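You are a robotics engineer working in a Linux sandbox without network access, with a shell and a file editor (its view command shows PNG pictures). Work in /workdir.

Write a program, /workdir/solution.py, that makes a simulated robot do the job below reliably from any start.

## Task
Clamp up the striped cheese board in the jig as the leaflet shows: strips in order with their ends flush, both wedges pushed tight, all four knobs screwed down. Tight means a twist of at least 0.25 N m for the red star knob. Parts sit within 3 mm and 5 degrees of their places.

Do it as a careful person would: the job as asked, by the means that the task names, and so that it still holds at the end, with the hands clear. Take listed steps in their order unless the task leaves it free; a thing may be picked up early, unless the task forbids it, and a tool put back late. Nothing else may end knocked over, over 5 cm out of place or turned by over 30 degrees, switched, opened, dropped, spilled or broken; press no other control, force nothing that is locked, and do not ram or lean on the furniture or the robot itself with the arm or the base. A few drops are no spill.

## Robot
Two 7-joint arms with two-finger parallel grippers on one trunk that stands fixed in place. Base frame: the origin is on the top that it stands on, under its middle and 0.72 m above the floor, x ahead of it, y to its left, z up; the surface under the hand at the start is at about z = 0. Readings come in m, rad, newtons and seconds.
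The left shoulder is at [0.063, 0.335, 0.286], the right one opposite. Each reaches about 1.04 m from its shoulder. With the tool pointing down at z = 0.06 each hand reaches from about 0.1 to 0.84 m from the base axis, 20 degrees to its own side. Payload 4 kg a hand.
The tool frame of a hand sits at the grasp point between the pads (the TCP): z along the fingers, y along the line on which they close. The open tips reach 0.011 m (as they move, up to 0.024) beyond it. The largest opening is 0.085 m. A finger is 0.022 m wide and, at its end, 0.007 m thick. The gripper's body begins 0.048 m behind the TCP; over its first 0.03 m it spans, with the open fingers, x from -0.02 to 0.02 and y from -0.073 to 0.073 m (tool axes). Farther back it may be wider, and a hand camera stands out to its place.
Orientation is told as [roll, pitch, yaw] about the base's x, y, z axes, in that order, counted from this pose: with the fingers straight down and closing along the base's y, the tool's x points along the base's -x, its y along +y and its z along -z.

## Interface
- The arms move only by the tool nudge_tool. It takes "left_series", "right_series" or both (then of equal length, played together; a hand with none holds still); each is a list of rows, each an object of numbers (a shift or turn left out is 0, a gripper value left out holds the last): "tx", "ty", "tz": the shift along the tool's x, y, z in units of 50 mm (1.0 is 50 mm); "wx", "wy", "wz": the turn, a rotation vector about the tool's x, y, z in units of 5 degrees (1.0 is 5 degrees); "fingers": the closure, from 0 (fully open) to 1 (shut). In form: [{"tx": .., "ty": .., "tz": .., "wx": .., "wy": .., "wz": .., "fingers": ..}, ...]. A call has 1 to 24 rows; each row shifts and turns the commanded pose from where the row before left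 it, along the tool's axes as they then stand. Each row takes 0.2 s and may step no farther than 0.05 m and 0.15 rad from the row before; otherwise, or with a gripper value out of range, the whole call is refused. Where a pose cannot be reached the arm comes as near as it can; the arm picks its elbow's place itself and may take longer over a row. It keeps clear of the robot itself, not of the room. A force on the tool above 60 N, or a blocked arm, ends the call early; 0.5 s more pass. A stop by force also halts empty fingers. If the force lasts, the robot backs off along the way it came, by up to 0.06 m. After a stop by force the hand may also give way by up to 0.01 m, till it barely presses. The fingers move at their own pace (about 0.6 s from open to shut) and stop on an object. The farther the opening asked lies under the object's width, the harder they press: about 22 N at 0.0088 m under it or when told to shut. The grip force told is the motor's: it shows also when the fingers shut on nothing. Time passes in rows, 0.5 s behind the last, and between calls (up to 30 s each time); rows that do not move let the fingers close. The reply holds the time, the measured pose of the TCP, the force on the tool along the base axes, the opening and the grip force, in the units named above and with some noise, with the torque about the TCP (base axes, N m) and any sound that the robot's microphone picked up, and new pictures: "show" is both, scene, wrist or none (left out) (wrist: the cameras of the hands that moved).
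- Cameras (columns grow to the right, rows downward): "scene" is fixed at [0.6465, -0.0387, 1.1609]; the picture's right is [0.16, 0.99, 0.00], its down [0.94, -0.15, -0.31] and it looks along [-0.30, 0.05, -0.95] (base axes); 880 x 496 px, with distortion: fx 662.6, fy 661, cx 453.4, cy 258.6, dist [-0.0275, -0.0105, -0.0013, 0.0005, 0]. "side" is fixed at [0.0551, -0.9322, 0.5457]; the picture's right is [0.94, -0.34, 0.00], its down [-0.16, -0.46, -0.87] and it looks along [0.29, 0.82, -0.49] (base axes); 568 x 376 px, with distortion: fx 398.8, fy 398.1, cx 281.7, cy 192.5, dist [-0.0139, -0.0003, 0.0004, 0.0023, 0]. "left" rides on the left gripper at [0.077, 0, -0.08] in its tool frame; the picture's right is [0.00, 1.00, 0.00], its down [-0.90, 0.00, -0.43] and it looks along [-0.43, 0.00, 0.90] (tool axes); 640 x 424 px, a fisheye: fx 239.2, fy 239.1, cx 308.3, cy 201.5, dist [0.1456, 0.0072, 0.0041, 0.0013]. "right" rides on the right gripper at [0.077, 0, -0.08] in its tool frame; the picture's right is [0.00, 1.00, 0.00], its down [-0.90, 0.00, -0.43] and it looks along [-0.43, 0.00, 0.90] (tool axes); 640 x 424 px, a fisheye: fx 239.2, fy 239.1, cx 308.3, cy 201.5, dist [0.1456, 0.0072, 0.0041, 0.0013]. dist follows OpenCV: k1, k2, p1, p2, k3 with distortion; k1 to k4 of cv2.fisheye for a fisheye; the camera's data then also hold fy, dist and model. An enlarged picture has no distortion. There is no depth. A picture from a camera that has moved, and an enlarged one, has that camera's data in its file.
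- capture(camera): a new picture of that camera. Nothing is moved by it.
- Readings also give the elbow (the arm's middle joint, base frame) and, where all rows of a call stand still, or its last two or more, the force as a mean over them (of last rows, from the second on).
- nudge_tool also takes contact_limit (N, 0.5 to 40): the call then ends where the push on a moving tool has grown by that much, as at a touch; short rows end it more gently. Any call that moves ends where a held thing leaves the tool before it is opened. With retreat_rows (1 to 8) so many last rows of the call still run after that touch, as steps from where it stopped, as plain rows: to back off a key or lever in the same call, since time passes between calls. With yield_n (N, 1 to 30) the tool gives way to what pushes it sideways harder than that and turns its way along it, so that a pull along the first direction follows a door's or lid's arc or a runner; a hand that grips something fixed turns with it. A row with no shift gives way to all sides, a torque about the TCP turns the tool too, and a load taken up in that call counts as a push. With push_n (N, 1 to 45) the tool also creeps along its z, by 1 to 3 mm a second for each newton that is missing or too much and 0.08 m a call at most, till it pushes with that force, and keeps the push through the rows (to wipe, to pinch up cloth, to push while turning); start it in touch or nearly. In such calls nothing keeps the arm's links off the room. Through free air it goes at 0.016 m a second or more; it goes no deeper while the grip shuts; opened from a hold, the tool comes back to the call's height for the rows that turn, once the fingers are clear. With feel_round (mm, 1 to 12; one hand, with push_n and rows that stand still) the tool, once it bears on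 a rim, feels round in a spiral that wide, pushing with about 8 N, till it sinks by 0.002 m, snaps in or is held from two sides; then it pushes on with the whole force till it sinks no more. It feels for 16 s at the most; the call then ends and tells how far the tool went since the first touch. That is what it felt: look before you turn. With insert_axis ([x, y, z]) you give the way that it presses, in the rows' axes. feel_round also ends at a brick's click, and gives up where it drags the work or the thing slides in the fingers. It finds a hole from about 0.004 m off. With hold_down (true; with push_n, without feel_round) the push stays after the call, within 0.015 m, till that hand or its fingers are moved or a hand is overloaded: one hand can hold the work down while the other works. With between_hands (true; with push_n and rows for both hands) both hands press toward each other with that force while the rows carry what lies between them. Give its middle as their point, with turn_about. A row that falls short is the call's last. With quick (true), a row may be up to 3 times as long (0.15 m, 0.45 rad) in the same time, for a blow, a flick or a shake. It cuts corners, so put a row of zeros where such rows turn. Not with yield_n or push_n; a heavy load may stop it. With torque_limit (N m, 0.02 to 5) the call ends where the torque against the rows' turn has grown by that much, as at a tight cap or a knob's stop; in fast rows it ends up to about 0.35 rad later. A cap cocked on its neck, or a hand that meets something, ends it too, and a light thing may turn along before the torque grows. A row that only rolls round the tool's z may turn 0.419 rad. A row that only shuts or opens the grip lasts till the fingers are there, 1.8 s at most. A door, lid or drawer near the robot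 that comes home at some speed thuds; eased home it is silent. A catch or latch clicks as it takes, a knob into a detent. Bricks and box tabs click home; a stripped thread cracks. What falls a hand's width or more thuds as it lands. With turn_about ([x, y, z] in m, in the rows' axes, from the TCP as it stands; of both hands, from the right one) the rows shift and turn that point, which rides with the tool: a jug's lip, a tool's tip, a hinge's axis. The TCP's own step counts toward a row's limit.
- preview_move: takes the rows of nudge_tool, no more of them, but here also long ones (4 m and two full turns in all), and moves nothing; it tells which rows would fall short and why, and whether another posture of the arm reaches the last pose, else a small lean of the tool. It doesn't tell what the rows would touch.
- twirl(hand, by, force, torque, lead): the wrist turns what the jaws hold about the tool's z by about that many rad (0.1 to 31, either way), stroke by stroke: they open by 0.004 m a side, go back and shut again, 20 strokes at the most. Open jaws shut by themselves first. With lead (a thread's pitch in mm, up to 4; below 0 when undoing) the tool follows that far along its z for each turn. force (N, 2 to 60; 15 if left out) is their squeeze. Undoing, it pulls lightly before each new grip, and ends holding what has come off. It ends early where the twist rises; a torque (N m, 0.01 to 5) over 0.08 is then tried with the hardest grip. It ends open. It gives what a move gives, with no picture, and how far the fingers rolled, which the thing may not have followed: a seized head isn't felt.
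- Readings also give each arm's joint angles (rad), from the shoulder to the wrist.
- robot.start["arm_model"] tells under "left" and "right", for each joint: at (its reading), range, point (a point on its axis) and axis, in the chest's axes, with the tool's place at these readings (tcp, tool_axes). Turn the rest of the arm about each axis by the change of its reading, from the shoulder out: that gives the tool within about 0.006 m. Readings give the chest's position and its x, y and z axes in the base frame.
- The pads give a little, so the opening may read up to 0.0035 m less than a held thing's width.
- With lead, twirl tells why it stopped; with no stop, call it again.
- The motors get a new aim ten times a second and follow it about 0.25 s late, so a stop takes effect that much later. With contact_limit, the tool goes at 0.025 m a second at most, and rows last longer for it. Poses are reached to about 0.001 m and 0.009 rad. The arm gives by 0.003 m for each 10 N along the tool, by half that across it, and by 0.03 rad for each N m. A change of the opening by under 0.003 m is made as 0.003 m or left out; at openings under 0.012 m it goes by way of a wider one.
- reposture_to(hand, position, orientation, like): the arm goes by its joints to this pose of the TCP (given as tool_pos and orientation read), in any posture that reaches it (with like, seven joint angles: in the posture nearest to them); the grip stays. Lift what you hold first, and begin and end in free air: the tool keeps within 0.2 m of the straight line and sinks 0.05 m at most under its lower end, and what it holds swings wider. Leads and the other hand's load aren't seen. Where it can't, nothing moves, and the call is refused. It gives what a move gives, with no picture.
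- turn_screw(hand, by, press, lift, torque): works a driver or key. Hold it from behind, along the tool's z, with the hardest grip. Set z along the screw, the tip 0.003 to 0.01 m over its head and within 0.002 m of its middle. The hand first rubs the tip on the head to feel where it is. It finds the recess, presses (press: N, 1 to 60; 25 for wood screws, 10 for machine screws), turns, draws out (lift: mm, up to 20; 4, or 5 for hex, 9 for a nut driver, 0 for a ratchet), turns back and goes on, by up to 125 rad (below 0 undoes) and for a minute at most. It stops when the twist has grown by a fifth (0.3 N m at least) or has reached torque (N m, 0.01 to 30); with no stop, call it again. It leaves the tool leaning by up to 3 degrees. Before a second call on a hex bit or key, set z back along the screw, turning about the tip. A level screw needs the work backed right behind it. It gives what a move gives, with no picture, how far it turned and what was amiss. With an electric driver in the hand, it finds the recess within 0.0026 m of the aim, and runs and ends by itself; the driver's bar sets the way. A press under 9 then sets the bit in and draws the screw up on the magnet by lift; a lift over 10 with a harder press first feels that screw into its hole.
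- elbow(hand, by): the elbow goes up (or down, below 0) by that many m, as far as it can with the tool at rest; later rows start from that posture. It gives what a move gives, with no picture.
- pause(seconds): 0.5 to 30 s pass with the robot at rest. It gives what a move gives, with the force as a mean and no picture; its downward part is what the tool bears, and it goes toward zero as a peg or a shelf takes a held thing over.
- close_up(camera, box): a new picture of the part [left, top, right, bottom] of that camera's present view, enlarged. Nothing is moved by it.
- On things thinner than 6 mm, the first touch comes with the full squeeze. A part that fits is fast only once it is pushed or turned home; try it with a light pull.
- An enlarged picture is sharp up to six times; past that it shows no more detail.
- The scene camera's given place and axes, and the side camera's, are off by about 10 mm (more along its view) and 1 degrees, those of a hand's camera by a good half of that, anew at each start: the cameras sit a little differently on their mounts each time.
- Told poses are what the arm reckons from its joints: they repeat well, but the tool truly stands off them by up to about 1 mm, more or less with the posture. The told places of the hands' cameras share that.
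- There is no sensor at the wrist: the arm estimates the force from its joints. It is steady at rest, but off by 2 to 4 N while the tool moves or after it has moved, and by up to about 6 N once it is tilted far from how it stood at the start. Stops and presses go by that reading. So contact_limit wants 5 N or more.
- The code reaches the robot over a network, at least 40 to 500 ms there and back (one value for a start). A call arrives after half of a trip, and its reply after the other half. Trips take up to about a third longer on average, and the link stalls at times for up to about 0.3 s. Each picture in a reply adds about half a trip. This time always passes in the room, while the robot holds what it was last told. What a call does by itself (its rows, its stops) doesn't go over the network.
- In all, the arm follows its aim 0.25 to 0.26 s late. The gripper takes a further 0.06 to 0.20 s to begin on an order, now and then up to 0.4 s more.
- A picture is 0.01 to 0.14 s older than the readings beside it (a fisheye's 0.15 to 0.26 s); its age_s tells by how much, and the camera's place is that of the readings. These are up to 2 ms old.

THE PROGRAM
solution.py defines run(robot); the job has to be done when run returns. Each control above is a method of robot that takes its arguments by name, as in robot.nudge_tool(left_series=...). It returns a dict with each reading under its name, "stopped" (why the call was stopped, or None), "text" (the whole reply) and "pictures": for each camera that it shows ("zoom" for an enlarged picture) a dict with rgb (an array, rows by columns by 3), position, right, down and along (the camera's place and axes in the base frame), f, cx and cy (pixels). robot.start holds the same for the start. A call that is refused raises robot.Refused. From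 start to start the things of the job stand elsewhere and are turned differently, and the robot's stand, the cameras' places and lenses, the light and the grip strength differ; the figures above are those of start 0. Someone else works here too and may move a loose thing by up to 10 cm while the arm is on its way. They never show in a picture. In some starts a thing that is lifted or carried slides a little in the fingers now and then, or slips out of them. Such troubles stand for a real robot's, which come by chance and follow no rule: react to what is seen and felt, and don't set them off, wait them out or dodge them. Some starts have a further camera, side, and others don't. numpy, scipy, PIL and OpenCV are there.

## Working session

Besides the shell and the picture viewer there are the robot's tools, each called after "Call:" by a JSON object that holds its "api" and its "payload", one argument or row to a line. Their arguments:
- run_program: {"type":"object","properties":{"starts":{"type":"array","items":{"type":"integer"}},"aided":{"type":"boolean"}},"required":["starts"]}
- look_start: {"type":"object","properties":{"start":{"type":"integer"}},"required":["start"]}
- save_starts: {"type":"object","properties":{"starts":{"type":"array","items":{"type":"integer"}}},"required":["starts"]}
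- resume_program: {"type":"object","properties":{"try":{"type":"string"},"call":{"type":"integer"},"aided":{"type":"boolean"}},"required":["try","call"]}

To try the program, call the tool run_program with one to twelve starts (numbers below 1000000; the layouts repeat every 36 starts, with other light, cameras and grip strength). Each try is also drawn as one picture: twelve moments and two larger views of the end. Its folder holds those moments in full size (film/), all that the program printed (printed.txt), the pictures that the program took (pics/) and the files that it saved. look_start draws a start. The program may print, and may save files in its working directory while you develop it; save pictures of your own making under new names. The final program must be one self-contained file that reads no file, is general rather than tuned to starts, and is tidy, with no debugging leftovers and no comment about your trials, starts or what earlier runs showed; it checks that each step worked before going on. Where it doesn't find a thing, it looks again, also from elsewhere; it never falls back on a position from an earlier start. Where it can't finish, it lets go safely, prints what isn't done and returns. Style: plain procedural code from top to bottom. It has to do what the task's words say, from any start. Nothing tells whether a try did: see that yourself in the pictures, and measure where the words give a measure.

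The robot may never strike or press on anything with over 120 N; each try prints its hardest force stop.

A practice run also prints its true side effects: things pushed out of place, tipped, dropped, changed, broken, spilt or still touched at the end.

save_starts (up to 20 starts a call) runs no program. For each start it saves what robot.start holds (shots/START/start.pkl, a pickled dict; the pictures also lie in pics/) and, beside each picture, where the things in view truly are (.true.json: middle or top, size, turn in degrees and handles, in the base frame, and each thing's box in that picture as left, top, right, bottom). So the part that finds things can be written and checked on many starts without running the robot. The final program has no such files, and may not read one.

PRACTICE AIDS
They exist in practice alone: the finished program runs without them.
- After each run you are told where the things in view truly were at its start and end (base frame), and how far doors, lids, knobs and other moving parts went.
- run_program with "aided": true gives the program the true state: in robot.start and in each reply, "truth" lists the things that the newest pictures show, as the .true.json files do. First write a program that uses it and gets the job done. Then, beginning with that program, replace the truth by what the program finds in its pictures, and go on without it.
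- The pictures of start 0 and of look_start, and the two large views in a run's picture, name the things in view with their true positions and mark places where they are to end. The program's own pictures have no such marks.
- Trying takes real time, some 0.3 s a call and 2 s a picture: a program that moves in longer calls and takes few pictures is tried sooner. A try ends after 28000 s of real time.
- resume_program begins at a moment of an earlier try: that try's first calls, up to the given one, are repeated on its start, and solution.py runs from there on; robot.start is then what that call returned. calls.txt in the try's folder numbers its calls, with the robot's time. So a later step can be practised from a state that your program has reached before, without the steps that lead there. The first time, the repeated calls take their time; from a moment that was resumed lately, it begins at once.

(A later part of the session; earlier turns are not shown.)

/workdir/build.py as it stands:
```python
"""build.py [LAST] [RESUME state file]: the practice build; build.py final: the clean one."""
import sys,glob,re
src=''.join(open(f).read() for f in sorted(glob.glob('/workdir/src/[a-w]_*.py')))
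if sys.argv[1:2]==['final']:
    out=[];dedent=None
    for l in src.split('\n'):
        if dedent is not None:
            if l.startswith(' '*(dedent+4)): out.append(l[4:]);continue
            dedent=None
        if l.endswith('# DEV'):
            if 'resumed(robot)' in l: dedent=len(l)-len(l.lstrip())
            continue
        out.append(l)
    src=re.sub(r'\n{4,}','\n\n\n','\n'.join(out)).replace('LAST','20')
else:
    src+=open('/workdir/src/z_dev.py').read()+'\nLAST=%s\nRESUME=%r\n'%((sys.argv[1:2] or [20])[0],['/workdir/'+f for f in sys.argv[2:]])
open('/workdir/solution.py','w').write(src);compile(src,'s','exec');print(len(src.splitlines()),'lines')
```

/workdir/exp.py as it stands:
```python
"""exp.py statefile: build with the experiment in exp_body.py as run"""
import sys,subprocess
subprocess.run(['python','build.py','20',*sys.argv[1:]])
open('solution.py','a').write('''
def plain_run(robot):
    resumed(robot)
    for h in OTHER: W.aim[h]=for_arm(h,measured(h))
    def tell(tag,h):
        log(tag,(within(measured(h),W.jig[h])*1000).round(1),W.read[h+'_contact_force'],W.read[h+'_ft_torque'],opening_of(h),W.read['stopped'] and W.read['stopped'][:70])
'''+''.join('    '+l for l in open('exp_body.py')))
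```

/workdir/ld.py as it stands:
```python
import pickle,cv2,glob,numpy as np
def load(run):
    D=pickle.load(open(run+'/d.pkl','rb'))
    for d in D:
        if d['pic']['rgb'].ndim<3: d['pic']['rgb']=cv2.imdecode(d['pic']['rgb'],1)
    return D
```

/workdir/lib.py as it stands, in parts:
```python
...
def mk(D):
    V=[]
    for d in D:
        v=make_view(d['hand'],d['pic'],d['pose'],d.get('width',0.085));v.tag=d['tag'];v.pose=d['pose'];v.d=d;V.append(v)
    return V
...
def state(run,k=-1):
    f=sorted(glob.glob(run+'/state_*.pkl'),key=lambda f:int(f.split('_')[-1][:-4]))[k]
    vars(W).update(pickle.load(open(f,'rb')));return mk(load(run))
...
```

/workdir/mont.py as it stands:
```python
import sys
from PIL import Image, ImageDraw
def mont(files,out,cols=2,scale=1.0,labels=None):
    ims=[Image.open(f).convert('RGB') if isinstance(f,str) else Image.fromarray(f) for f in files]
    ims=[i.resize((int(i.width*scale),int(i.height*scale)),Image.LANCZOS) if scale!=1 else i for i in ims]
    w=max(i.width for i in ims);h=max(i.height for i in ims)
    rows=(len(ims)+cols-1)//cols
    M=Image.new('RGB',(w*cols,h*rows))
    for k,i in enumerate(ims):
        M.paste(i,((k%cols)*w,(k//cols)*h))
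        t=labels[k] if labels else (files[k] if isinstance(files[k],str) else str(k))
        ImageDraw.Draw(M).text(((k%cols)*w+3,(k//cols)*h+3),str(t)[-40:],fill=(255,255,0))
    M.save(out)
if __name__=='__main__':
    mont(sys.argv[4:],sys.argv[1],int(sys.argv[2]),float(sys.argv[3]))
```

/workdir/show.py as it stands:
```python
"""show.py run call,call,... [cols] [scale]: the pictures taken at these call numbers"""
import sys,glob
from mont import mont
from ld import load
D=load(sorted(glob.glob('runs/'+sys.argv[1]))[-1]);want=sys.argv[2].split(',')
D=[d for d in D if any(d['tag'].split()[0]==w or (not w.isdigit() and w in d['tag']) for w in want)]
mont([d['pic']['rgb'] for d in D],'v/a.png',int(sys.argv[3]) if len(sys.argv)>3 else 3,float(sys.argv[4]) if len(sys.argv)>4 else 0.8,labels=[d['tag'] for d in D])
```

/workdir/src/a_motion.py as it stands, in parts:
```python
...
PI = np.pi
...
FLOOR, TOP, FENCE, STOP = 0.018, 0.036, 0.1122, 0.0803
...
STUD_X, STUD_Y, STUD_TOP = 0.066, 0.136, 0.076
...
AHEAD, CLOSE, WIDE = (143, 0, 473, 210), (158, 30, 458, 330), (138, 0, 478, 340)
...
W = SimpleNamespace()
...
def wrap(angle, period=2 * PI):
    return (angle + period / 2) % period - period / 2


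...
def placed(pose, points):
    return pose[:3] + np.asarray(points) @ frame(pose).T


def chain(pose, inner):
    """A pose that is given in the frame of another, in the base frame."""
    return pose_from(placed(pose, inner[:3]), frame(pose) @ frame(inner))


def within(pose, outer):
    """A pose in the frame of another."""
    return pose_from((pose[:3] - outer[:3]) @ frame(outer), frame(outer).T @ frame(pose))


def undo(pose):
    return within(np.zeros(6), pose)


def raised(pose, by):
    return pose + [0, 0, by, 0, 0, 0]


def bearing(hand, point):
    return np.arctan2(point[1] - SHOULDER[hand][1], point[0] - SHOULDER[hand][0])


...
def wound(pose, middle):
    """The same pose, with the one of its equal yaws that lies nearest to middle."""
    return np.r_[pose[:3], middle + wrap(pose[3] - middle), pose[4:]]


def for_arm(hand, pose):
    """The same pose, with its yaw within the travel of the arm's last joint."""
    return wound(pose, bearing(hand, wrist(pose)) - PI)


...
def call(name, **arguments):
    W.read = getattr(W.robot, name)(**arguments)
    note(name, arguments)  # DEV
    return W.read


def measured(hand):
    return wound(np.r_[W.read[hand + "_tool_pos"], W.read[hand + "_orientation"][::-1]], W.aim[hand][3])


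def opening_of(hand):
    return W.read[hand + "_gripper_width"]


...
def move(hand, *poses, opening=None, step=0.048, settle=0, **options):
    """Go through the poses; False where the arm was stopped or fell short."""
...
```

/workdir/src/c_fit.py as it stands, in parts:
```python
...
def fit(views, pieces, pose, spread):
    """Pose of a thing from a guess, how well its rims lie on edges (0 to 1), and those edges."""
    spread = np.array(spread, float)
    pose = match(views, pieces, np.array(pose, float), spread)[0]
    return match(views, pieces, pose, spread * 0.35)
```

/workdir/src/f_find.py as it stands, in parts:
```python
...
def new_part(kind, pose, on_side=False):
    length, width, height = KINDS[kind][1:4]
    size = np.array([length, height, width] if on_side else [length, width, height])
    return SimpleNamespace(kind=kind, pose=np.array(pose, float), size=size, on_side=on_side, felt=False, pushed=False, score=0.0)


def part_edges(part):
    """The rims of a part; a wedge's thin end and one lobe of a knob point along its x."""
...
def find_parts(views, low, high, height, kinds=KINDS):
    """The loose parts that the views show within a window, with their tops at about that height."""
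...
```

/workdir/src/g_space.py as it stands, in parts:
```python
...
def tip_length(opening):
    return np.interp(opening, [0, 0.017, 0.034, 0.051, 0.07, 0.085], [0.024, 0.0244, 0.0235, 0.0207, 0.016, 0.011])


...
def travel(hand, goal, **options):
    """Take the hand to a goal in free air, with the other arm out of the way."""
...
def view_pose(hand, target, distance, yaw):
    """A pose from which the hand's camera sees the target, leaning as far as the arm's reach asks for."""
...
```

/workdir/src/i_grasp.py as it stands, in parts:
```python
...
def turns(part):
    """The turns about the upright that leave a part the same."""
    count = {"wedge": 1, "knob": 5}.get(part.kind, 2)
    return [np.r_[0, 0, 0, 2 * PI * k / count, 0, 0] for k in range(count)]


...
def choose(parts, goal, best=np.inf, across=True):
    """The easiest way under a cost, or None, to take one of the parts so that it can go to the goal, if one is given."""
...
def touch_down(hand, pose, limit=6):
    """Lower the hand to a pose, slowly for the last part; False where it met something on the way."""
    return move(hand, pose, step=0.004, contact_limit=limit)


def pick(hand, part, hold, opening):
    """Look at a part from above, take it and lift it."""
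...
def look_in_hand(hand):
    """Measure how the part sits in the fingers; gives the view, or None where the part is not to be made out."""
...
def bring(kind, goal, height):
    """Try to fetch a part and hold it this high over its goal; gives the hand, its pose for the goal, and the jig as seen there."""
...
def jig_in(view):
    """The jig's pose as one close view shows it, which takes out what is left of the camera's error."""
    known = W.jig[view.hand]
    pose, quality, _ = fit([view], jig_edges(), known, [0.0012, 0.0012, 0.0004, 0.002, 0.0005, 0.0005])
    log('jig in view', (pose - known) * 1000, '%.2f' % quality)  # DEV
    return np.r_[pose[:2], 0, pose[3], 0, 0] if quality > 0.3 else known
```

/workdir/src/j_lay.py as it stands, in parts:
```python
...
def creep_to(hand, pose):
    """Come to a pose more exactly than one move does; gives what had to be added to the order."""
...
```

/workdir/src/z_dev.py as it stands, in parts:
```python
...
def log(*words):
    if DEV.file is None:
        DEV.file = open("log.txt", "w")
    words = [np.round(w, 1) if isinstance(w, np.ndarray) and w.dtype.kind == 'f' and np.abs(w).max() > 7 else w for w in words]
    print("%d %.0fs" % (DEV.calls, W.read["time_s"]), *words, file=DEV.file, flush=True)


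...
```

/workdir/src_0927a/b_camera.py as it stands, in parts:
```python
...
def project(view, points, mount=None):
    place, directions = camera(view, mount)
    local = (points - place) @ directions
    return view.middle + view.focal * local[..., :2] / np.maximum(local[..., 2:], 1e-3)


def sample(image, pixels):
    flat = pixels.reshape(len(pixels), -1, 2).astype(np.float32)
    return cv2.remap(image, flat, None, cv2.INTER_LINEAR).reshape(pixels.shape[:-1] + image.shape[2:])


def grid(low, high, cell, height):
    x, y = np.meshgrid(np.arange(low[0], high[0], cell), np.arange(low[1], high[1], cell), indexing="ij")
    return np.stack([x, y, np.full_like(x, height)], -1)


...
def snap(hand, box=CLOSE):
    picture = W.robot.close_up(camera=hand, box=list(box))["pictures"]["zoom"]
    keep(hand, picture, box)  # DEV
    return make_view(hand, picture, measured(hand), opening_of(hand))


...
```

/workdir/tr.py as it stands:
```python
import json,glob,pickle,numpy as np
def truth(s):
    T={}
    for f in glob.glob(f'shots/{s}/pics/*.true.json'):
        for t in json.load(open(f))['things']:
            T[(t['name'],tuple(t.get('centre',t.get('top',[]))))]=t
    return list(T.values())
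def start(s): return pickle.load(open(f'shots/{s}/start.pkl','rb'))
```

```bash
cd /workdir && cut -c1-330 runs/020_start34/log.txt
```

```text
398 649s == CHECKPOINT 14 real 703 [0.39 0.06]
398 649s plan left caul [ 0.5    0.497  0.012  1.685  0.    -0.003] hold [ 0.04  -0.     0.022  3.142 -0.     0.   ] 0.038 cost 1.12 True
401 652s look caul [-0.142  0.156  0.124 -0.41   4.023  5.251] False 0.83
401 652s settled [ 0.014 -0.031 -0.124  0.098 -4.023  0.   ] [ 499.9  497.5   12.  1684.9    0.     2.3]
404 657s grip caul 22.0 for 22.0 41.8 [ 0.323  0.328 -0.435 -0.267  0.    -1.   ]
408 661s slid 1.0 1.2063122 0.01542655
408 661s in hand caul [-0.4  0.1 -0.5 -1.2 12.3  0.6] 0.58 [-0.4  0.  -0.4 -1.2 13.   0.6] 0.58
408 661s jig in view [ 0.101  0.107 -1.148  0.197 -0.091 -0.128] 0.67
409 662s creep [ 0.285  0.178  0.018 -1.13   0.301 -1.402]
410 666s caul down [ 0.4  1.  -1.5  1.1 -7.3 -0.6] [0.0, 0.7, 3.1] [-0.44, 0.03, 0.09]
413 668s jig in view [-0.469  0.095 -1.088 -0.601 -0.161 -0.057] 0.66
413 668s seen caul [  67.     0.1   49.9 1570.6   -6.2   -0. ] 0.70 0.95
413 668s == CHECKPOINT 15 real 741 [0.41 0.06]
413 668s plan left caul [0.54  0.144 0.012 1.452 0.    0.013] hold [-0.04   0.     0.022  0.    -0.     0.   ] 0.038 cost 1.13 True
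416 675s look caul [ -0.   -0.2   0.1   0.1  -1.9 -11.9] False 0.80
416 675s settled [ 0.004 -0.002 -0.069 -0.062  1.892 -0.   ] [ 539.8  144.3   12.  1452.5   -0.     0.9]
419 679s grip caul 22.0 for 22.0 41.5 [ 0.424 -0.064 -0.435 -0.478 -4.     2.   ]
423 687s slid -1.2 1.5948024 0.012392314
423 687s in hand caul [ 1.245 -0.249 -0.383 -1.139 -0.74  -0.465] 0.60 [ 1.1 -0.3 -2.  -1.4 11.4 -0.5] 0.61
423 687s jig in view [ 0.458 -0.034  0.733  1.949 -0.092 -0.045] 0.42
424 689s creep [-0.326  0.112  0.049  4.596  0.739 -1.535]
425 690s creep [-0.226  0.112  0.349 -4.404  0.739 -1.535]
426 691s creep [ 0.474 -0.788  0.049 -4.404  0.739 -1.535]
427 694s caul down [ 0.005  0.152 -0.949  1.616 -2.957  2.139] [-1.0, 0.2, 0.4] [0.23, -0.07, 0.21]
430 697s jig in view [-0.171  0.075 -0.184 -0.229 -0.018 -0.122] 0.39
430 697s seen caul [ -65.3   -0.6   49.1 1570.1    0.3   -0. ] 0.69 0.96
430 697s == CHECKPOINT 16 real 794 [0.48 0.06]
430 697s plan left knob [ 0.495  0.687  0.011 -0.036  0.     0.022] hold [ 0.    0.    0.02  0.   -0.    0.  ] 0.0525 cost 0.64 True
433 701s look knob [  0.3   0.3  -0.3  -9.4  -8.  -20. ] False 0.68
433 701s settled [-0.2  0.   0.3  0.5  8.   0. ] [495.1 687.1  11.  -44.5  -0.    2.4]
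436 707s grip knob 36.5 for 36.5 41.8 [ 0.259 -0.329 -0.088 -1.544  2.     2.   ]
440 714s in hand knob [-1.7  0.7  1.  13.6 43.4 -0. ] 0.54 [-3.7  0.8  3.2  6.2 79.7  0.5] 0.63
440 714s jig in view [ 0.64   0.511  0.36  -0.408 -0.059 -0.097] 0.48
441 715s creep [-0.385  0.512  0.096 -0.99   0.57  -1.386]
442 716s creep [ 0.015 -0.388  0.396 -0.99   0.57  -1.386]
443 717s creep [ 0.015 -0.288  0.296 -0.99   0.57  -1.386]
444 719s knob down [ 0.4 -0.2  7.9  1.   0.3  5.2] [-0.5, 0.9, -1.6] [-0.33, -0.48, -0.09]
445 784s twirl ['chest axes: [[1.0, 0.0, 0.0], [0.0, 1.0, 0.0], [0.0, 0.0, 1.0]]', 'fingers rolled: 16.057', 'strokes: 6'] [   1.5   -0.1   -0.2 2795.    81.3    4.2] [-1.196, 0.819, -0.791, 1.621, 0.668, 1.03, 3.06]
446 845s twirl ['chest axes: [[1.0, 0.0, 0.0], [0.0, 1.0, 0.0], [0.0, 0.0, 1.0]]', 'fingers rolled: 12.566', 'strokes: 5'] [-0.2 -0.5 -1.1  2.  -4.  10. ] [-1.185, 0.81, -0.775, 1.634, 0.668, 1.012, 3.053]
447 906s twirl ['chest axes: [[1.0, 0.0, 0.0], [0.0, 1.0, 0.0], [0.0, 0.0, 1.0]]', 'fingers rolled: 12.566', 'strokes: 5'] [ 0.5 -0.5 -1.3  2.  -2.   0. ] [-1.19, 0.815, -0.785, 1.635, 0.679, 1.012, 3.04]
448 927s twirl ['fingers rolled: 0.192', 'strokes: 2', 'stopped: the twist at the wrist rose to the torque asked for'] [   -0.4     0.      0.4 -3423.2   -73.    -17. ] [-0.744, 0.66, -0.028, 1.655, 0.063, 0.853, 0.691]
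450 929s jig in view [-0.158 -0.398 -0.036 -0.387  0.021 -0.03 ] 0.61
450 929s seen knob [  65.   136.3   71.  -328.2   -2.7    2.9] 0.57 0.99
452 932s == CHECKPOINT 17 real 1183 [0.01 0.07]
```

View /workdir/runs/020_start34/film.png

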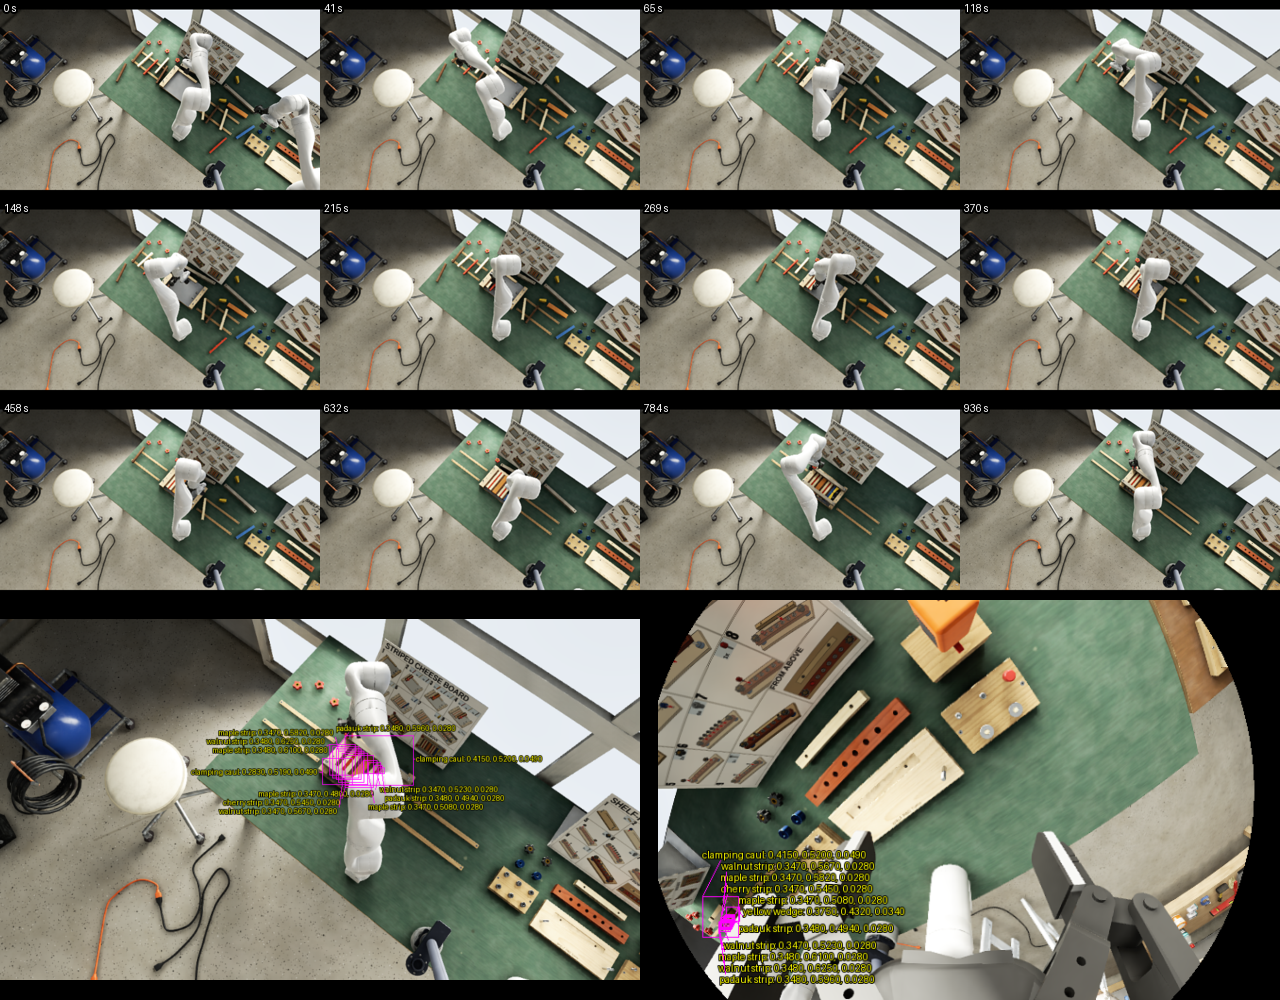

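```bash
cd /workdir && python show.py 020_start34 408,413,423,430,433,440,450 4 0.55 && python -c "
from PIL import Image;print(Image.open('v/a.png').size)"
```

```text
(1408, 704)
```

View /workdir/v/a.png

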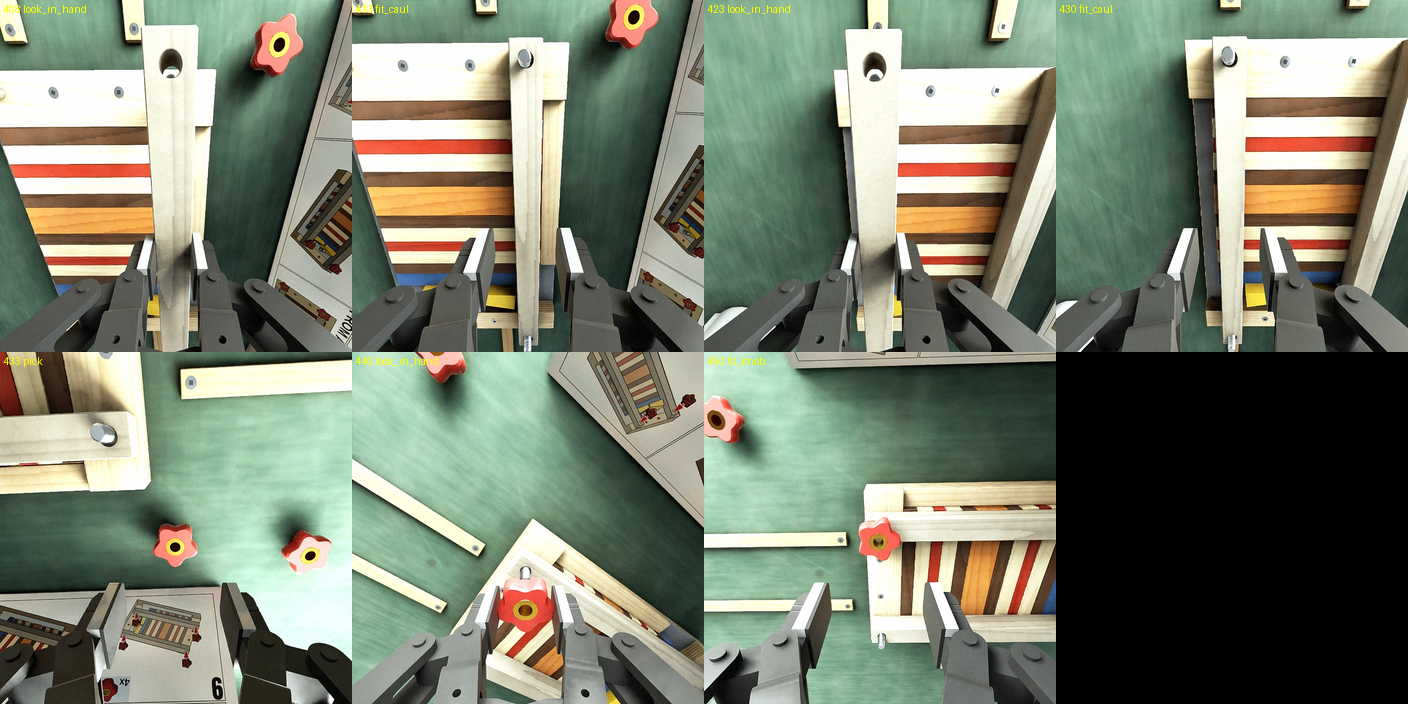

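```bash
cd /workdir && cat > exp_body.py <<'E'
if len(W.laid)==14:
    home = np.r_[STUD_X, 0, FLOOR + 0.019 + 0.012, PI / 2, 0, 0]
    h, pose, jig = bring("caul", home, 0.052)
    part=W.held[h]
    place=min((chain(home,s) for s in turns(part)),key=lambda p:abs(wrap(chain(chain(jig,p),undo(part.grip))[3]-pose[3])))
    for dx,dy,dyaw in ((0.0015,0,0),(-0.0015,0,0),(0.003,0,0),(0,0.0015,0),(0,-0.003,0),(0,0,0.01),(0,0,-0.02),(0,0,0)):
        pose=wound(chain(chain(jig,place+[dx,dy,0,dyaw,0,0]),undo(part.grip)),pose[3])
        p = pose + creep_to(h, raised(pose, 0.045))
        touch_down(h, raised(p, -0.004), 6)
        log('TRY',dx,dy,dyaw,(measured(h)-pose)*1000,W.read[h+'_contact_force'],W.read[h+'_ft_torque'])
        move(h,raised(p,0.055),step=0.008,settle=1)
        v=look_in_hand(h)
        if v is None: break
        jig=jig_in(v)
else:
    h='left'
    part=W.laid[-1]
    pose=for_arm(h,chain(W.jig[h],np.r_[STUD_X,STUD_Y,0.083-0.012+tip_length(0.0365),0,0,0]))
    pose[3]=bearing(h,pose)-PI+1.0
    travel(h,raised(pose,0.06),opening=0.05);move(h,pose,settle=2);snap(h)
    call('twirl',hand=h,by=1.0,force=15,torque=0.4,lead=1.25);log(W.read['text'].splitlines()[-3:]);W.aim[h]=for_arm(h,measured(h));snap(h)
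    move(h,opening=0.0);move(h,settle=3)
    p=W.aim[h].copy()
    for k in list(range(0,16))+list(range(15,-1,-3)):
        move(h,p-[0,0,0,0.008*k,0,0],settle=4)
        log('twist',k*8,'%.0f'%((p-measured(h))[3]*1000),W.read[h+'_ft_torque'],opening_of(h))
        if abs(W.read[h+'_ft_torque'][2])>1.0: break
    move(h,opening=0.05);snap(h)
    move(h,raised(W.aim[h],0.06))
E
python exp.py runs/020_start34/state_398.pkl runs/020_start34/state_452.pkl
```

```text
1637 lines
```

Call:
{"api": "resume_program", "payload": {
  "try": "019_start34",
  "call": 398
}}

```text
start 34: the program ran to its end; ended at 719 s after 55 calls; force stops 0; side effects: gb caul0 is still touched; picture: runs/021_start34/film.png
truly, at the start (base frame, m): walnut strip middle [0.151, 0.961, 0.01], turned 106.0 degrees; maple strip middle [0.309, 0.303, 0.016], turned -61.0 degrees; padauk strip middle [0.323, 0.813, 0.016], turned -93.0 degrees; maple strip middle [0.336, 0.148, 0.016], turned -73.0 degrees; walnut strip middle [0.345, 0.955, 0.016], turned -85.0 degrees; cherry strip middle [0.453, 0.107, 0.01], turned 3.0 degrees; walnut strip middle [0.328, 0.707, 0.016], turned -82.0 degrees; maple strip middle [0.345, 0.885, 0.016], turned -95.0 degrees; padauk strip middle [0.161, 0.074, 0.01], turned -102.0 degrees; maple strip middle [0.386, 0.753, 0.016], turned -90.0 degrees; walnut strip middle [0.314, 0.233, 0.016], turned -89.0 degrees; pressure bar middle [0.356, -0.024, 0.009], turned -109.0 degrees; yellow wedge middle [0.647, 0.24, 0.016], turned 137.0 degrees; clamping caul middle [0.5, 0.498, 0.012], turned -83.0 degrees; yellow wedge middle [0.445, 0.235, 0.016], turned 29.0 degrees; clamping caul middle [0.54, 0.145, 0.012], turned -97.0 degrees
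truly, at the end (base frame, m): walnut strip middle [0.347, 0.523, 0.028], turned -90.0 degrees; maple strip middle [0.347, 0.48, 0.028], turned -90.0 degrees; padauk strip middle [0.348, 0.494, 0.028], turned -90.0 degrees; maple strip middle [0.348, 0.61, 0.028], turned 90.0 degrees; walnut strip middle [0.348, 0.465, 0.028], turned 90.0 degrees; cherry strip middle [0.347, 0.545, 0.028], turned 90.0 degrees; walnut strip middle [0.348, 0.625, 0.028], turned 90.0 degrees; maple strip middle [0.347, 0.582, 0.028], turned -90.0 degrees; padauk strip middle [0.348, 0.596, 0.028], turned -90.0 degrees; maple strip middle [0.347, 0.508, 0.028], turned 90.0 degrees; walnut strip middle [0.347, 0.567, 0.028], turned -90.0 degrees; pressure bar middle [0.348, 0.449, 0.027], turned -90.0 degrees; yellow wedge middle [0.375, 0.432, 0.034], turned 84.0 degrees; clamping caul middle [0.413, 0.517, 0.107], turned -90.0 degrees; yellow wedge middle [0.323, 0.432, 0.034], turned -85.0 degrees; clamping caul middle [0.54, 0.145, 0.012], turned -97.0 degrees
resumed /020_start34/state_398.pkl 1.6
time 718 real 139
```

Call:
{"api": "resume_program", "payload": {
  "try": "020_start34",
  "call": 452
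}}

```text
start 34: the program ran to its end; ended at 995 s after 33 calls; force stops 0; side effects: none; picture: runs/022_start34/film.png
truly, at the start (base frame, m): walnut strip middle [0.151, 0.961, 0.01], turned 106.0 degrees; maple strip middle [0.309, 0.303, 0.016], turned -61.0 degrees; padauk strip middle [0.323, 0.813, 0.016], turned -93.0 degrees; maple strip middle [0.336, 0.148, 0.016], turned -73.0 degrees; walnut strip middle [0.345, 0.955, 0.016], turned -85.0 degrees; cherry strip middle [0.453, 0.107, 0.01], turned 3.0 degrees; walnut strip middle [0.328, 0.707, 0.016], turned -82.0 degrees; maple strip middle [0.345, 0.885, 0.016], turned -95.0 degrees; padauk strip middle [0.161, 0.074, 0.01], turned -102.0 degrees; maple strip middle [0.386, 0.753, 0.016], turned -90.0 degrees; walnut strip middle [0.314, 0.233, 0.016], turned -89.0 degrees; pressure bar middle [0.356, -0.024, 0.009], turned -109.0 degrees; yellow wedge middle [0.647, 0.24, 0.016], turned 137.0 degrees; clamping caul middle [0.5, 0.498, 0.012], turned -83.0 degrees; yellow wedge middle [0.445, 0.235, 0.016], turned 29.0 degrees; clamping caul middle [0.54, 0.145, 0.012], turned -97.0 degrees
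truly, at the end (base frame, m): walnut strip middle [0.347, 0.523, 0.028], turned -90.0 degrees; maple strip middle [0.347, 0.48, 0.028], turned -90.0 degrees; padauk strip middle [0.348, 0.494, 0.028], turned -90.0 degrees; maple strip middle [0.348, 0.61, 0.028], turned 90.0 degrees; walnut strip middle [0.348, 0.465, 0.028], turned 90.0 degrees; cherry strip middle [0.347, 0.545, 0.028], turned 90.0 degrees; walnut strip middle [0.348, 0.625, 0.028], turned 90.0 degrees; maple strip middle [0.347, 0.582, 0.028], turned -90.0 degrees; padauk strip middle [0.348, 0.596, 0.028], turned -90.0 degrees; maple strip middle [0.347, 0.508, 0.028], turned 90.0 degrees; walnut strip middle [0.347, 0.567, 0.028], turned -90.0 degrees; pressure bar middle [0.348, 0.449, 0.027], turned -90.0 degrees; yellow wedge middle [0.375, 0.431, 0.034], turned 84.0 degrees; clamping caul middle [0.415, 0.52, 0.049], turned -90.0 degrees; yellow wedge middle [0.323, 0.432, 0.034], turned -85.0 degrees; clamping caul middle [0.283, 0.519, 0.049], turned 90.0 degrees
resumed /020_start34/state_452.pkl 0.7
time 995 real 593
```

```bash
cd /workdir; grep -v creep runs/021_start34/log.txt | cut -c1-230; cut -c1-200 runs/022_start34/log.txt
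```

```text
398 649s plan left caul [ 0.5    0.497  0.012  1.685  0.    -0.003] hold [ 0.04  -0.     0.022  3.142 -0.     0.   ] 0.038 cost 1.12 True
401 652s look caul [-0.376  0.747 -0.127 -0.04   1.87   6.322] False 0.82
401 652s settled [ 0.004 -0.044  0.127 -0.006 -1.87   0.   ] [ 499.7  498.1   12.  1685.1    0.     3.3]
404 657s grip caul 22.0 for 22.0 41.9 [ 0.477  0.351 -0.235 -4.533 -4.    -2.   ]
408 661s slid -0.6 1.4896243 0.015499896
408 661s in hand caul [ 0.6  0.4 -0.4  1.   7.6 -0.6] 0.58 [ 0.506  0.397 -0.887  0.799  4.517 -0.612] 0.58
408 661s jig in view [ 0.038  0.173 -1.058  0.138 -0.101 -0.141] 0.67
410 666s TRY 0.0015 0 0 [-0.563  0.282  3.461  1.317  3.443 -2.351] [0.2, -0.5, -1.0] [0.04, 0.16, -0.05]
412 668s slid 1.8 1.0522429 0.053627126
412 668s in hand caul [-0.7 -0.4 -0.5 -1.3  8.7  0.1] 0.54 [-0.8 -0.4  0.7 -0.9 19.9 -0.2] 0.54
412 668s jig in view [-0.156  0.301 -1.137  0.5   -0.127 -0.125] 0.68
416 675s TRY -0.0015 0 0 [ 0.692  0.07  -1.235  1.692 -2.252 -1.462] [2.3, 1.6, 0.7] [-0.18, 0.04, -0.03]
418 677s slid 2.4 0.9494021 0.19620071
418 677s in hand caul [  -3.1    0.2    0.1 6281.9    0.1   -0.1] 0.30 [  -1.9   -0.2   -0.  6283.6   46.7    1.4] 0.43
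418 677s jig in view [ 0.138  0.129 -0.986  0.408 -0.067 -0.13 ] 0.68
422 683s TRY 0.003 0 0 [-0.8  1.1 37.3  2.5 -2.4  5.7] [-0.3, 0.1, 1.1] [0.0, -0.08, -0.06]
424 684s slid -0.0 1.508878 0.47764257
424 684s in hand caul [-0.107 -0.183 -0.296 -0.239  5.514 -0.275] 0.32 [ 0.5 -0.5  0.1  4.5 70.3  2.8] 0.38
424 684s jig in view [-0.103  0.235 -1.509  0.865 -0.16  -0.126] 0.68
428 690s TRY 0 0.0015 0 [ 0.6  1.6 17.4 -0.2  1.1  2.9] [-0.7, 0.7, 0.2] [0.14, -0.12, -0.07]
430 692s slid -3.4 1.4222957 0.014984643
430 692s in hand caul [ 3.58   0.133  0.21   0.36  -3.033 -0.252] 0.58 [ 3.593  0.142  0.25   0.412 -3.021 -0.249] 0.58
430 692s jig in view [-0.072  0.313 -1.168  0.417 -0.078 -0.097] 0.67
433 696s TRY 0 -0.003 0 [ 0.1 -0.1 37.1 -1.4  0.2  6.2] [-0.1, -0.7, 1.4] [0.17, 0.01, -0.09]
435 698s slid 0.2 1.5091819 0.013543088
435 698s in hand caul [-0.036  0.09  -0.169  0.266 -1.29  -0.238] 0.57 [ -0.1   0.1  -1.3   0.1 -10.1  -0.3] 0.58
435 698s jig in view [-0.038  0.135 -1.231  0.538 -0.093 -0.124] 0.67
439 703s TRY 0 0 0.01 [-0.9 -0.2 36.4  4.8  6.4  1.4] [-0.4, -0.7, 1.9] [0.08, -0.08, -0.01]
441 704s slid 1.8 0.9856667 0.061171874
441 704s in hand caul [-0.5 -0.4 -0.4 -2.2  9.7  0.1] 0.55 [-1.3 -1.  -2.2 -3.8 14.4 -0.7] 0.50
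441 704s jig in view [-0.184 -0.025 -1.131  0.434 -0.061 -0.139] 0.67
445 710s TRY 0 0 -0.02 [ 0.4  0.5 36.2 -4.4 -4.2 -0.8] [-0.5, 0.4, 1.6] [0.01, 0.06, 0.05]
447 711s slid 2.0 0.9282449 0.14418201
447 711s in hand caul [-1.258  0.304 -0.067  0.257 -0.655  0.297] 0.32 [-1.2 -0.4 -2.  -3.1 12.  -0.5] 0.46
447 711s jig in view [ 0.067  0.388 -1.279  0.221 -0.12  -0.133] 0.67
451 717s TRY 0 0 0 [-0.2  1.2 29.   3.1  1.4 -5.1] [0.4, 2.4, -1.4] [0.04, 0.01, -0.08]
453 718s slid -0.6 1.2655386 0.017800188
453 718s in hand caul [ 1.669 -0.535  0.142 -1.232  2.518 -0.042] 0.55 [ 1.6 -0.5  2.4 -1.  22.4  0.1] 0.58
453 718s jig in view [-0.151  0.095 -1.111 -0.297 -0.078 -0.121] 0.68
457 951s ['fingers rolled: 0.524', 'strokes: 2', 'stopped: the twist at the wrist rose to the torque asked for']
461 956s twist 0 -12 [0.02, -0.41, 0.38] 0.0355
462 957s twist 8 -5 [0.0, 0.32, 0.09] 0.0355
463 959s twist 16 2 [0.05, 0.03, 0.59] 0.0355
464 961s twist 24 11 [-0.03, -0.55, 0.57] 0.0355
465 962s twist 32 18 [-0.03, 0.05, 0.06] 0.0355
466 964s twist 40 26 [0.02, -0.24, 0.58] 0.0355
467 966s twist 48 35 [0.09, 0.2, 0.26] 0.0355
468 968s twist 56 42 [0.06, -0.08, 0.6] 0.0355
469 969s twist 64 51 [0.07, 0.16, 0.2] 0.0355
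470 971s twist 72 60 [0.06, 0.49, 0.28] 0.0359
471 974s twist 80 70 [0.02, -0.24, 0.46] 0.0359
472 975s twist 88 70 [-0.33, -0.46, 0.18] 0.0359
473 977s twist 96 79 [-0.25, 0.19, -0.01] 0.0359
474 979s twist 104 87 [-0.27, -0.19, 0.05] 0.0359
475 980s twist 112 98 [-0.1, 0.2, -0.08] 0.0359
476 982s twist 120 108 [-0.06, -0.56, 0.23] 0.0359
477 984s twist 120 110 [-0.04, -0.63, 0.03] 0.0359
478 985s twist 96 91 [0.08, 0.1, -0.32] 0.0359
479 988s twist 72 65 [-0.12, -0.34, -0.2] 0.0355
480 990s twist 48 44 [0.11, -0.34, 0.21] 0.0355
481 991s twist 24 19 [0.23, 0.4, -0.18] 0.0355
482 993s twist 0 -5 [0.15, 0.32, 0.25] 0.0352
```

```bash
cd /workdir && cat > t8.py <<'E'
from lib import *
V=state('runs/020_start34');V=mk(load('runs/022_start34'))
ims=[]
for v in V:
    J=W.jig['left'];c=np.r_[STUD_X,STUD_Y]
    g=placed(J,grid(c-0.03,c+0.03,0.00015,0.083))
    ims.append(sample(v.rgb,project(v,g)));print(v.tag,v.pose)
mont(ims,'v/a.png',3,1.0)
E
python t8.py
```

```text
456 plain_run [ 0.415  0.655  0.094 -1.4   -0.004  0.002]
458 plain_run [ 0.413  0.655  0.094 -1.499  0.     0.003]
484 plain_run [ 0.413  0.655  0.094 -1.49   0.     0.003]
```

View /workdir/v/a.png

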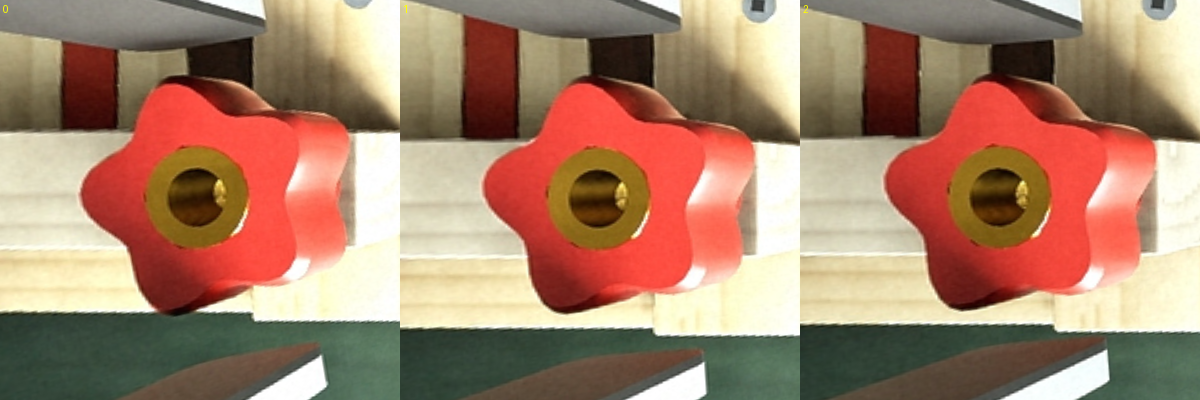

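```bash
cd /workdir && cat > exp_body.py <<'E'
h='left'
def angle():
    v=snap(h);k=new_part('knob',np.zeros(6));best=None
    for yaw in np.arange(0,1.25,0.25):
        r=fit([v],part_edges(k),chain(W.jig[h],np.r_[STUD_X,STUD_Y,0.072,yaw,0,0]),[0.001,0.001,0.001,0.1,0.003,0.003])
        if best is None or r[1]>best[1]: best=r
    log('angle',within(best[0],W.jig[h])*1000,best[1])
pose=for_arm(h,chain(W.jig[h],np.r_[STUD_X,STUD_Y,0.083-0.012+tip_length(0.0365),0,0,0]))
pose[3]=bearing(h,pose)-PI+1.0
travel(h,raised(pose,0.06),opening=0.05);move(h,pose,settle=2);angle()
for t in (0.3,0.5,0.5,0.7,1.0,1.5,2.5):
    call('twirl',hand=h,by=1.0,force=15,torque=t,lead=1.25);log(t,W.read['text'].splitlines()[-3:]);W.aim[h]=for_arm(h,measured(h));move(h,pose,opening=0.05,settle=2);angle()
move(h,raised(W.aim[h],0.08))
spots=[(0.3,0.0),(0.42,0.05),(0.25,0.1)]
for n in range(9):
    knobs=[p for p in W.parts if p.kind=='knob' and not p.felt]
    plan=choose(knobs,None)
    if plan is None: break
    if not pick(*plan):
        plan[1].felt=True;continue
    h,part=plan[:2]
    x,y=spots[n%3]
    p=np.r_[x,y,0.10+0.02*(n%3),bearing(h,[x,y])-PI,0,0]
    travel(h,p)
    call('nudge_tool',**{h+'_series':[dict(ty=0.5,fingers=0.45),dict(ty=0.5),dict(ty=0.5)]});W.aim[h]=for_arm(h,measured(h));W.held[h]=None
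    move(h,opening=0.085)
    move(h,view_pose(h,[x,y+0.04],0.25,p[3]),settle=1);v=snap(h,AHEAD)
    found=find_parts([v],[x-0.15,y-0.15],[x+0.15,y+0.2],0.022,['knob'])
    log('found',[(f.pose,f.score) for f in found])
    W.parts+= [f for f in found if f.score>0.5 and all(np.linalg.norm(f.pose[:2]-o.pose[:2])>0.02 for o in W.parts)]
E
python exp.py runs/020_start34/state_452.pkl
```

```text
1637 lines
```

Call:
{"api": "resume_program", "payload": {
  "try": "020_start34",
  "call": 452
}}

```text
start 34: the program ran to its end; ended at 1047 s after 39 calls; force stops 0; side effects: none; picture: runs/023_start34/film.png
truly, at the start (base frame, m): walnut strip middle [0.151, 0.961, 0.01], turned 106.0 degrees; maple strip middle [0.309, 0.303, 0.016], turned -61.0 degrees; padauk strip middle [0.323, 0.813, 0.016], turned -93.0 degrees; maple strip middle [0.336, 0.148, 0.016], turned -73.0 degrees; walnut strip middle [0.345, 0.955, 0.016], turned -85.0 degrees; cherry strip middle [0.453, 0.107, 0.01], turned 3.0 degrees; walnut strip middle [0.328, 0.707, 0.016], turned -82.0 degrees; maple strip middle [0.345, 0.885, 0.016], turned -95.0 degrees; padauk strip middle [0.161, 0.074, 0.01], turned -102.0 degrees; maple strip middle [0.386, 0.753, 0.016], turned -90.0 degrees; walnut strip middle [0.314, 0.233, 0.016], turned -89.0 degrees; pressure bar middle [0.356, -0.024, 0.009], turned -109.0 degrees; yellow wedge middle [0.647, 0.24, 0.016], turned 137.0 degrees; clamping caul middle [0.5, 0.498, 0.012], turned -83.0 degrees; yellow wedge middle [0.445, 0.235, 0.016], turned 29.0 degrees; clamping caul middle [0.54, 0.145, 0.012], turned -97.0 degrees
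truly, at the end (base frame, m): walnut strip middle [0.347, 0.523, 0.028], turned -90.0 degrees; maple strip middle [0.347, 0.48, 0.028], turned -90.0 degrees; padauk strip middle [0.348, 0.494, 0.028], turned -90.0 degrees; maple strip middle [0.348, 0.61, 0.028], turned 90.0 degrees; walnut strip middle [0.348, 0.465, 0.028], turned 90.0 degrees; cherry strip middle [0.347, 0.545, 0.028], turned 90.0 degrees; walnut strip middle [0.348, 0.625, 0.028], turned 90.0 degrees; maple strip middle [0.347, 0.582, 0.028], turned -90.0 degrees; padauk strip middle [0.348, 0.596, 0.028], turned -90.0 degrees; maple strip middle [0.347, 0.508, 0.028], turned 90.0 degrees; walnut strip middle [0.347, 0.567, 0.028], turned -90.0 degrees; pressure bar middle [0.348, 0.449, 0.027], turned -90.0 degrees; yellow wedge middle [0.375, 0.431, 0.034], turned 84.0 degrees; clamping caul middle [0.415, 0.52, 0.049], turned -90.0 degrees; yellow wedge middle [0.323, 0.432, 0.034], turned -85.0 degrees; clamping caul middle [0.283, 0.519, 0.049], turned 90.0 degrees
resumed /020_start34/state_452.pkl 0.7
time 1046 real 167
```

```bash
cd /workdir; grep -vE "settled|look knob|plan " runs/023_start34/log.txt | cut -c1-260
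```

```text
456 937s angle [ 65.6 135.2  71.5 947.5  -3.5   2.5] 0.4598464374402394
457 949s 0.3 ['fingers rolled: 0.0', 'strokes: 2', 'stopped: the twist at the wrist rose to the torque asked for']
459 950s angle [ 65.9 135.2  71.1 862.7  -2.7   2.7] 0.45618845261369617
460 963s 0.5 ['fingers rolled: 0.017', 'strokes: 2', 'stopped: the twist at the wrist rose to the torque asked for']
462 964s angle [ 66.  134.6  70.1 827.3  -2.7   3.3] 0.5040023708362205
463 978s 0.5 ['fingers rolled: 0.611', 'strokes: 2', 'stopped: the twist at the wrist rose to the torque asked for']
465 980s angle [ 65.8 136.3  72.1 764.6  -1.4   4.9] 0.4512446520707015
466 992s 0.7 ['fingers rolled: 0.017', 'strokes: 2', 'stopped: the twist at the wrist rose to the torque asked for']
468 994s angle [ 65.6 136.3  72.2 769.2  -1.1   1.2] 0.44444383292921574
469 1002s 1.0 ['chest axes: [[1.0, 0.0, 0.0], [0.0, 1.0, 0.0], [0.0, 0.0, 1.0]]', 'fingers rolled: 0.995', 'strokes: 1']
471 1004s angle [ 65.7 134.5  69.9 766.8  -2.9   3.6] 0.5157099697189542
472 1012s 1.5 ['chest axes: [[1.0, 0.0, 0.0], [0.0, 1.0, 0.0], [0.0, 0.0, 1.0]]', 'fingers rolled: 0.995', 'strokes: 1']
474 1015s angle [ 65.6 136.3  72.3 745.   -0.6   1.1] 0.4405880086683106
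475 1022s 2.5 ['chest axes: [[1.0, 0.0, 0.0], [0.0, 1.0, 0.0], [0.0, 0.0, 1.0]]', 'fingers rolled: 0.995', 'strokes: 1']
477 1024s angle [ 65.8 136.2  71.8 718.7  -2.    5.1] 0.44942537263596555
484 1034s grip knob 36.5 for 36.5 41.9 [ 0.507  0.019  0.528  0.865 -4.     0.   ]
491 1046s found []
```

```bash
cd /workdir && python show.py 023_start34 491 1 0.8; cat > t9.py <<'E'
from lib import *
V=state('runs/019_start34',0)
J=W.jig['left'];print(J,[(p.kind,p.pose[:2],p.score) for p in W.parts if p.kind=='knob'])
B=[v for v in V if v.tag.split()[1]=='view_from_above'][:40]
print([(v.tag,v.hand) for v in B][:14])
left=[v for v in B if v.hand=='left'][1:11]
for v in left: print(v.tag,v.place)
mont([v.rgb for v in left if v.place[1]>0.6][:4],'v/b.png',2,1.0)
E
python t9.py
```

```text
[ 0.348  0.519  0.    -0.001  0.     0.   ] [('knob', array([0.495, 0.687]), 0.6037343383166489), ('knob', array([0.475, 0.958]), np.float32(0.50037473))]
[('6 view_from_above', 'left'), ('8 view_from_above', 'left'), ('10 view_from_above', 'left'), ('12 view_from_above', 'left'), ('14 view_from_above', 'left'), ('16 view_from_above', 'left'), ('18 view_from_above', 'left'), ('20 view_from_above', 'left'), ('22 view_from_above', 'left'), ('24 view_from_above', 'left'), ('26 view_from_above', 'left'), ('28 view_from_above', 'left'), ('30 view_from_above', 'left'), ('32 view_from_above', 'left')]
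8 view_from_above [0.301 0.05  0.395]
10 view_from_above [0.581 0.05  0.395]
12 view_from_above [0.581 0.3   0.395]
14 view_from_above [0.301 0.3   0.394]
16 view_from_above [0.3   0.54  0.394]
18 view_from_above [0.581 0.541 0.395]
20 view_from_above [0.581 0.74  0.395]
22 view_from_above [0.301 0.739 0.395]
24 view_from_above [0.295 0.922 0.396]
26 view_from_above [0.525 0.865 0.392]
```

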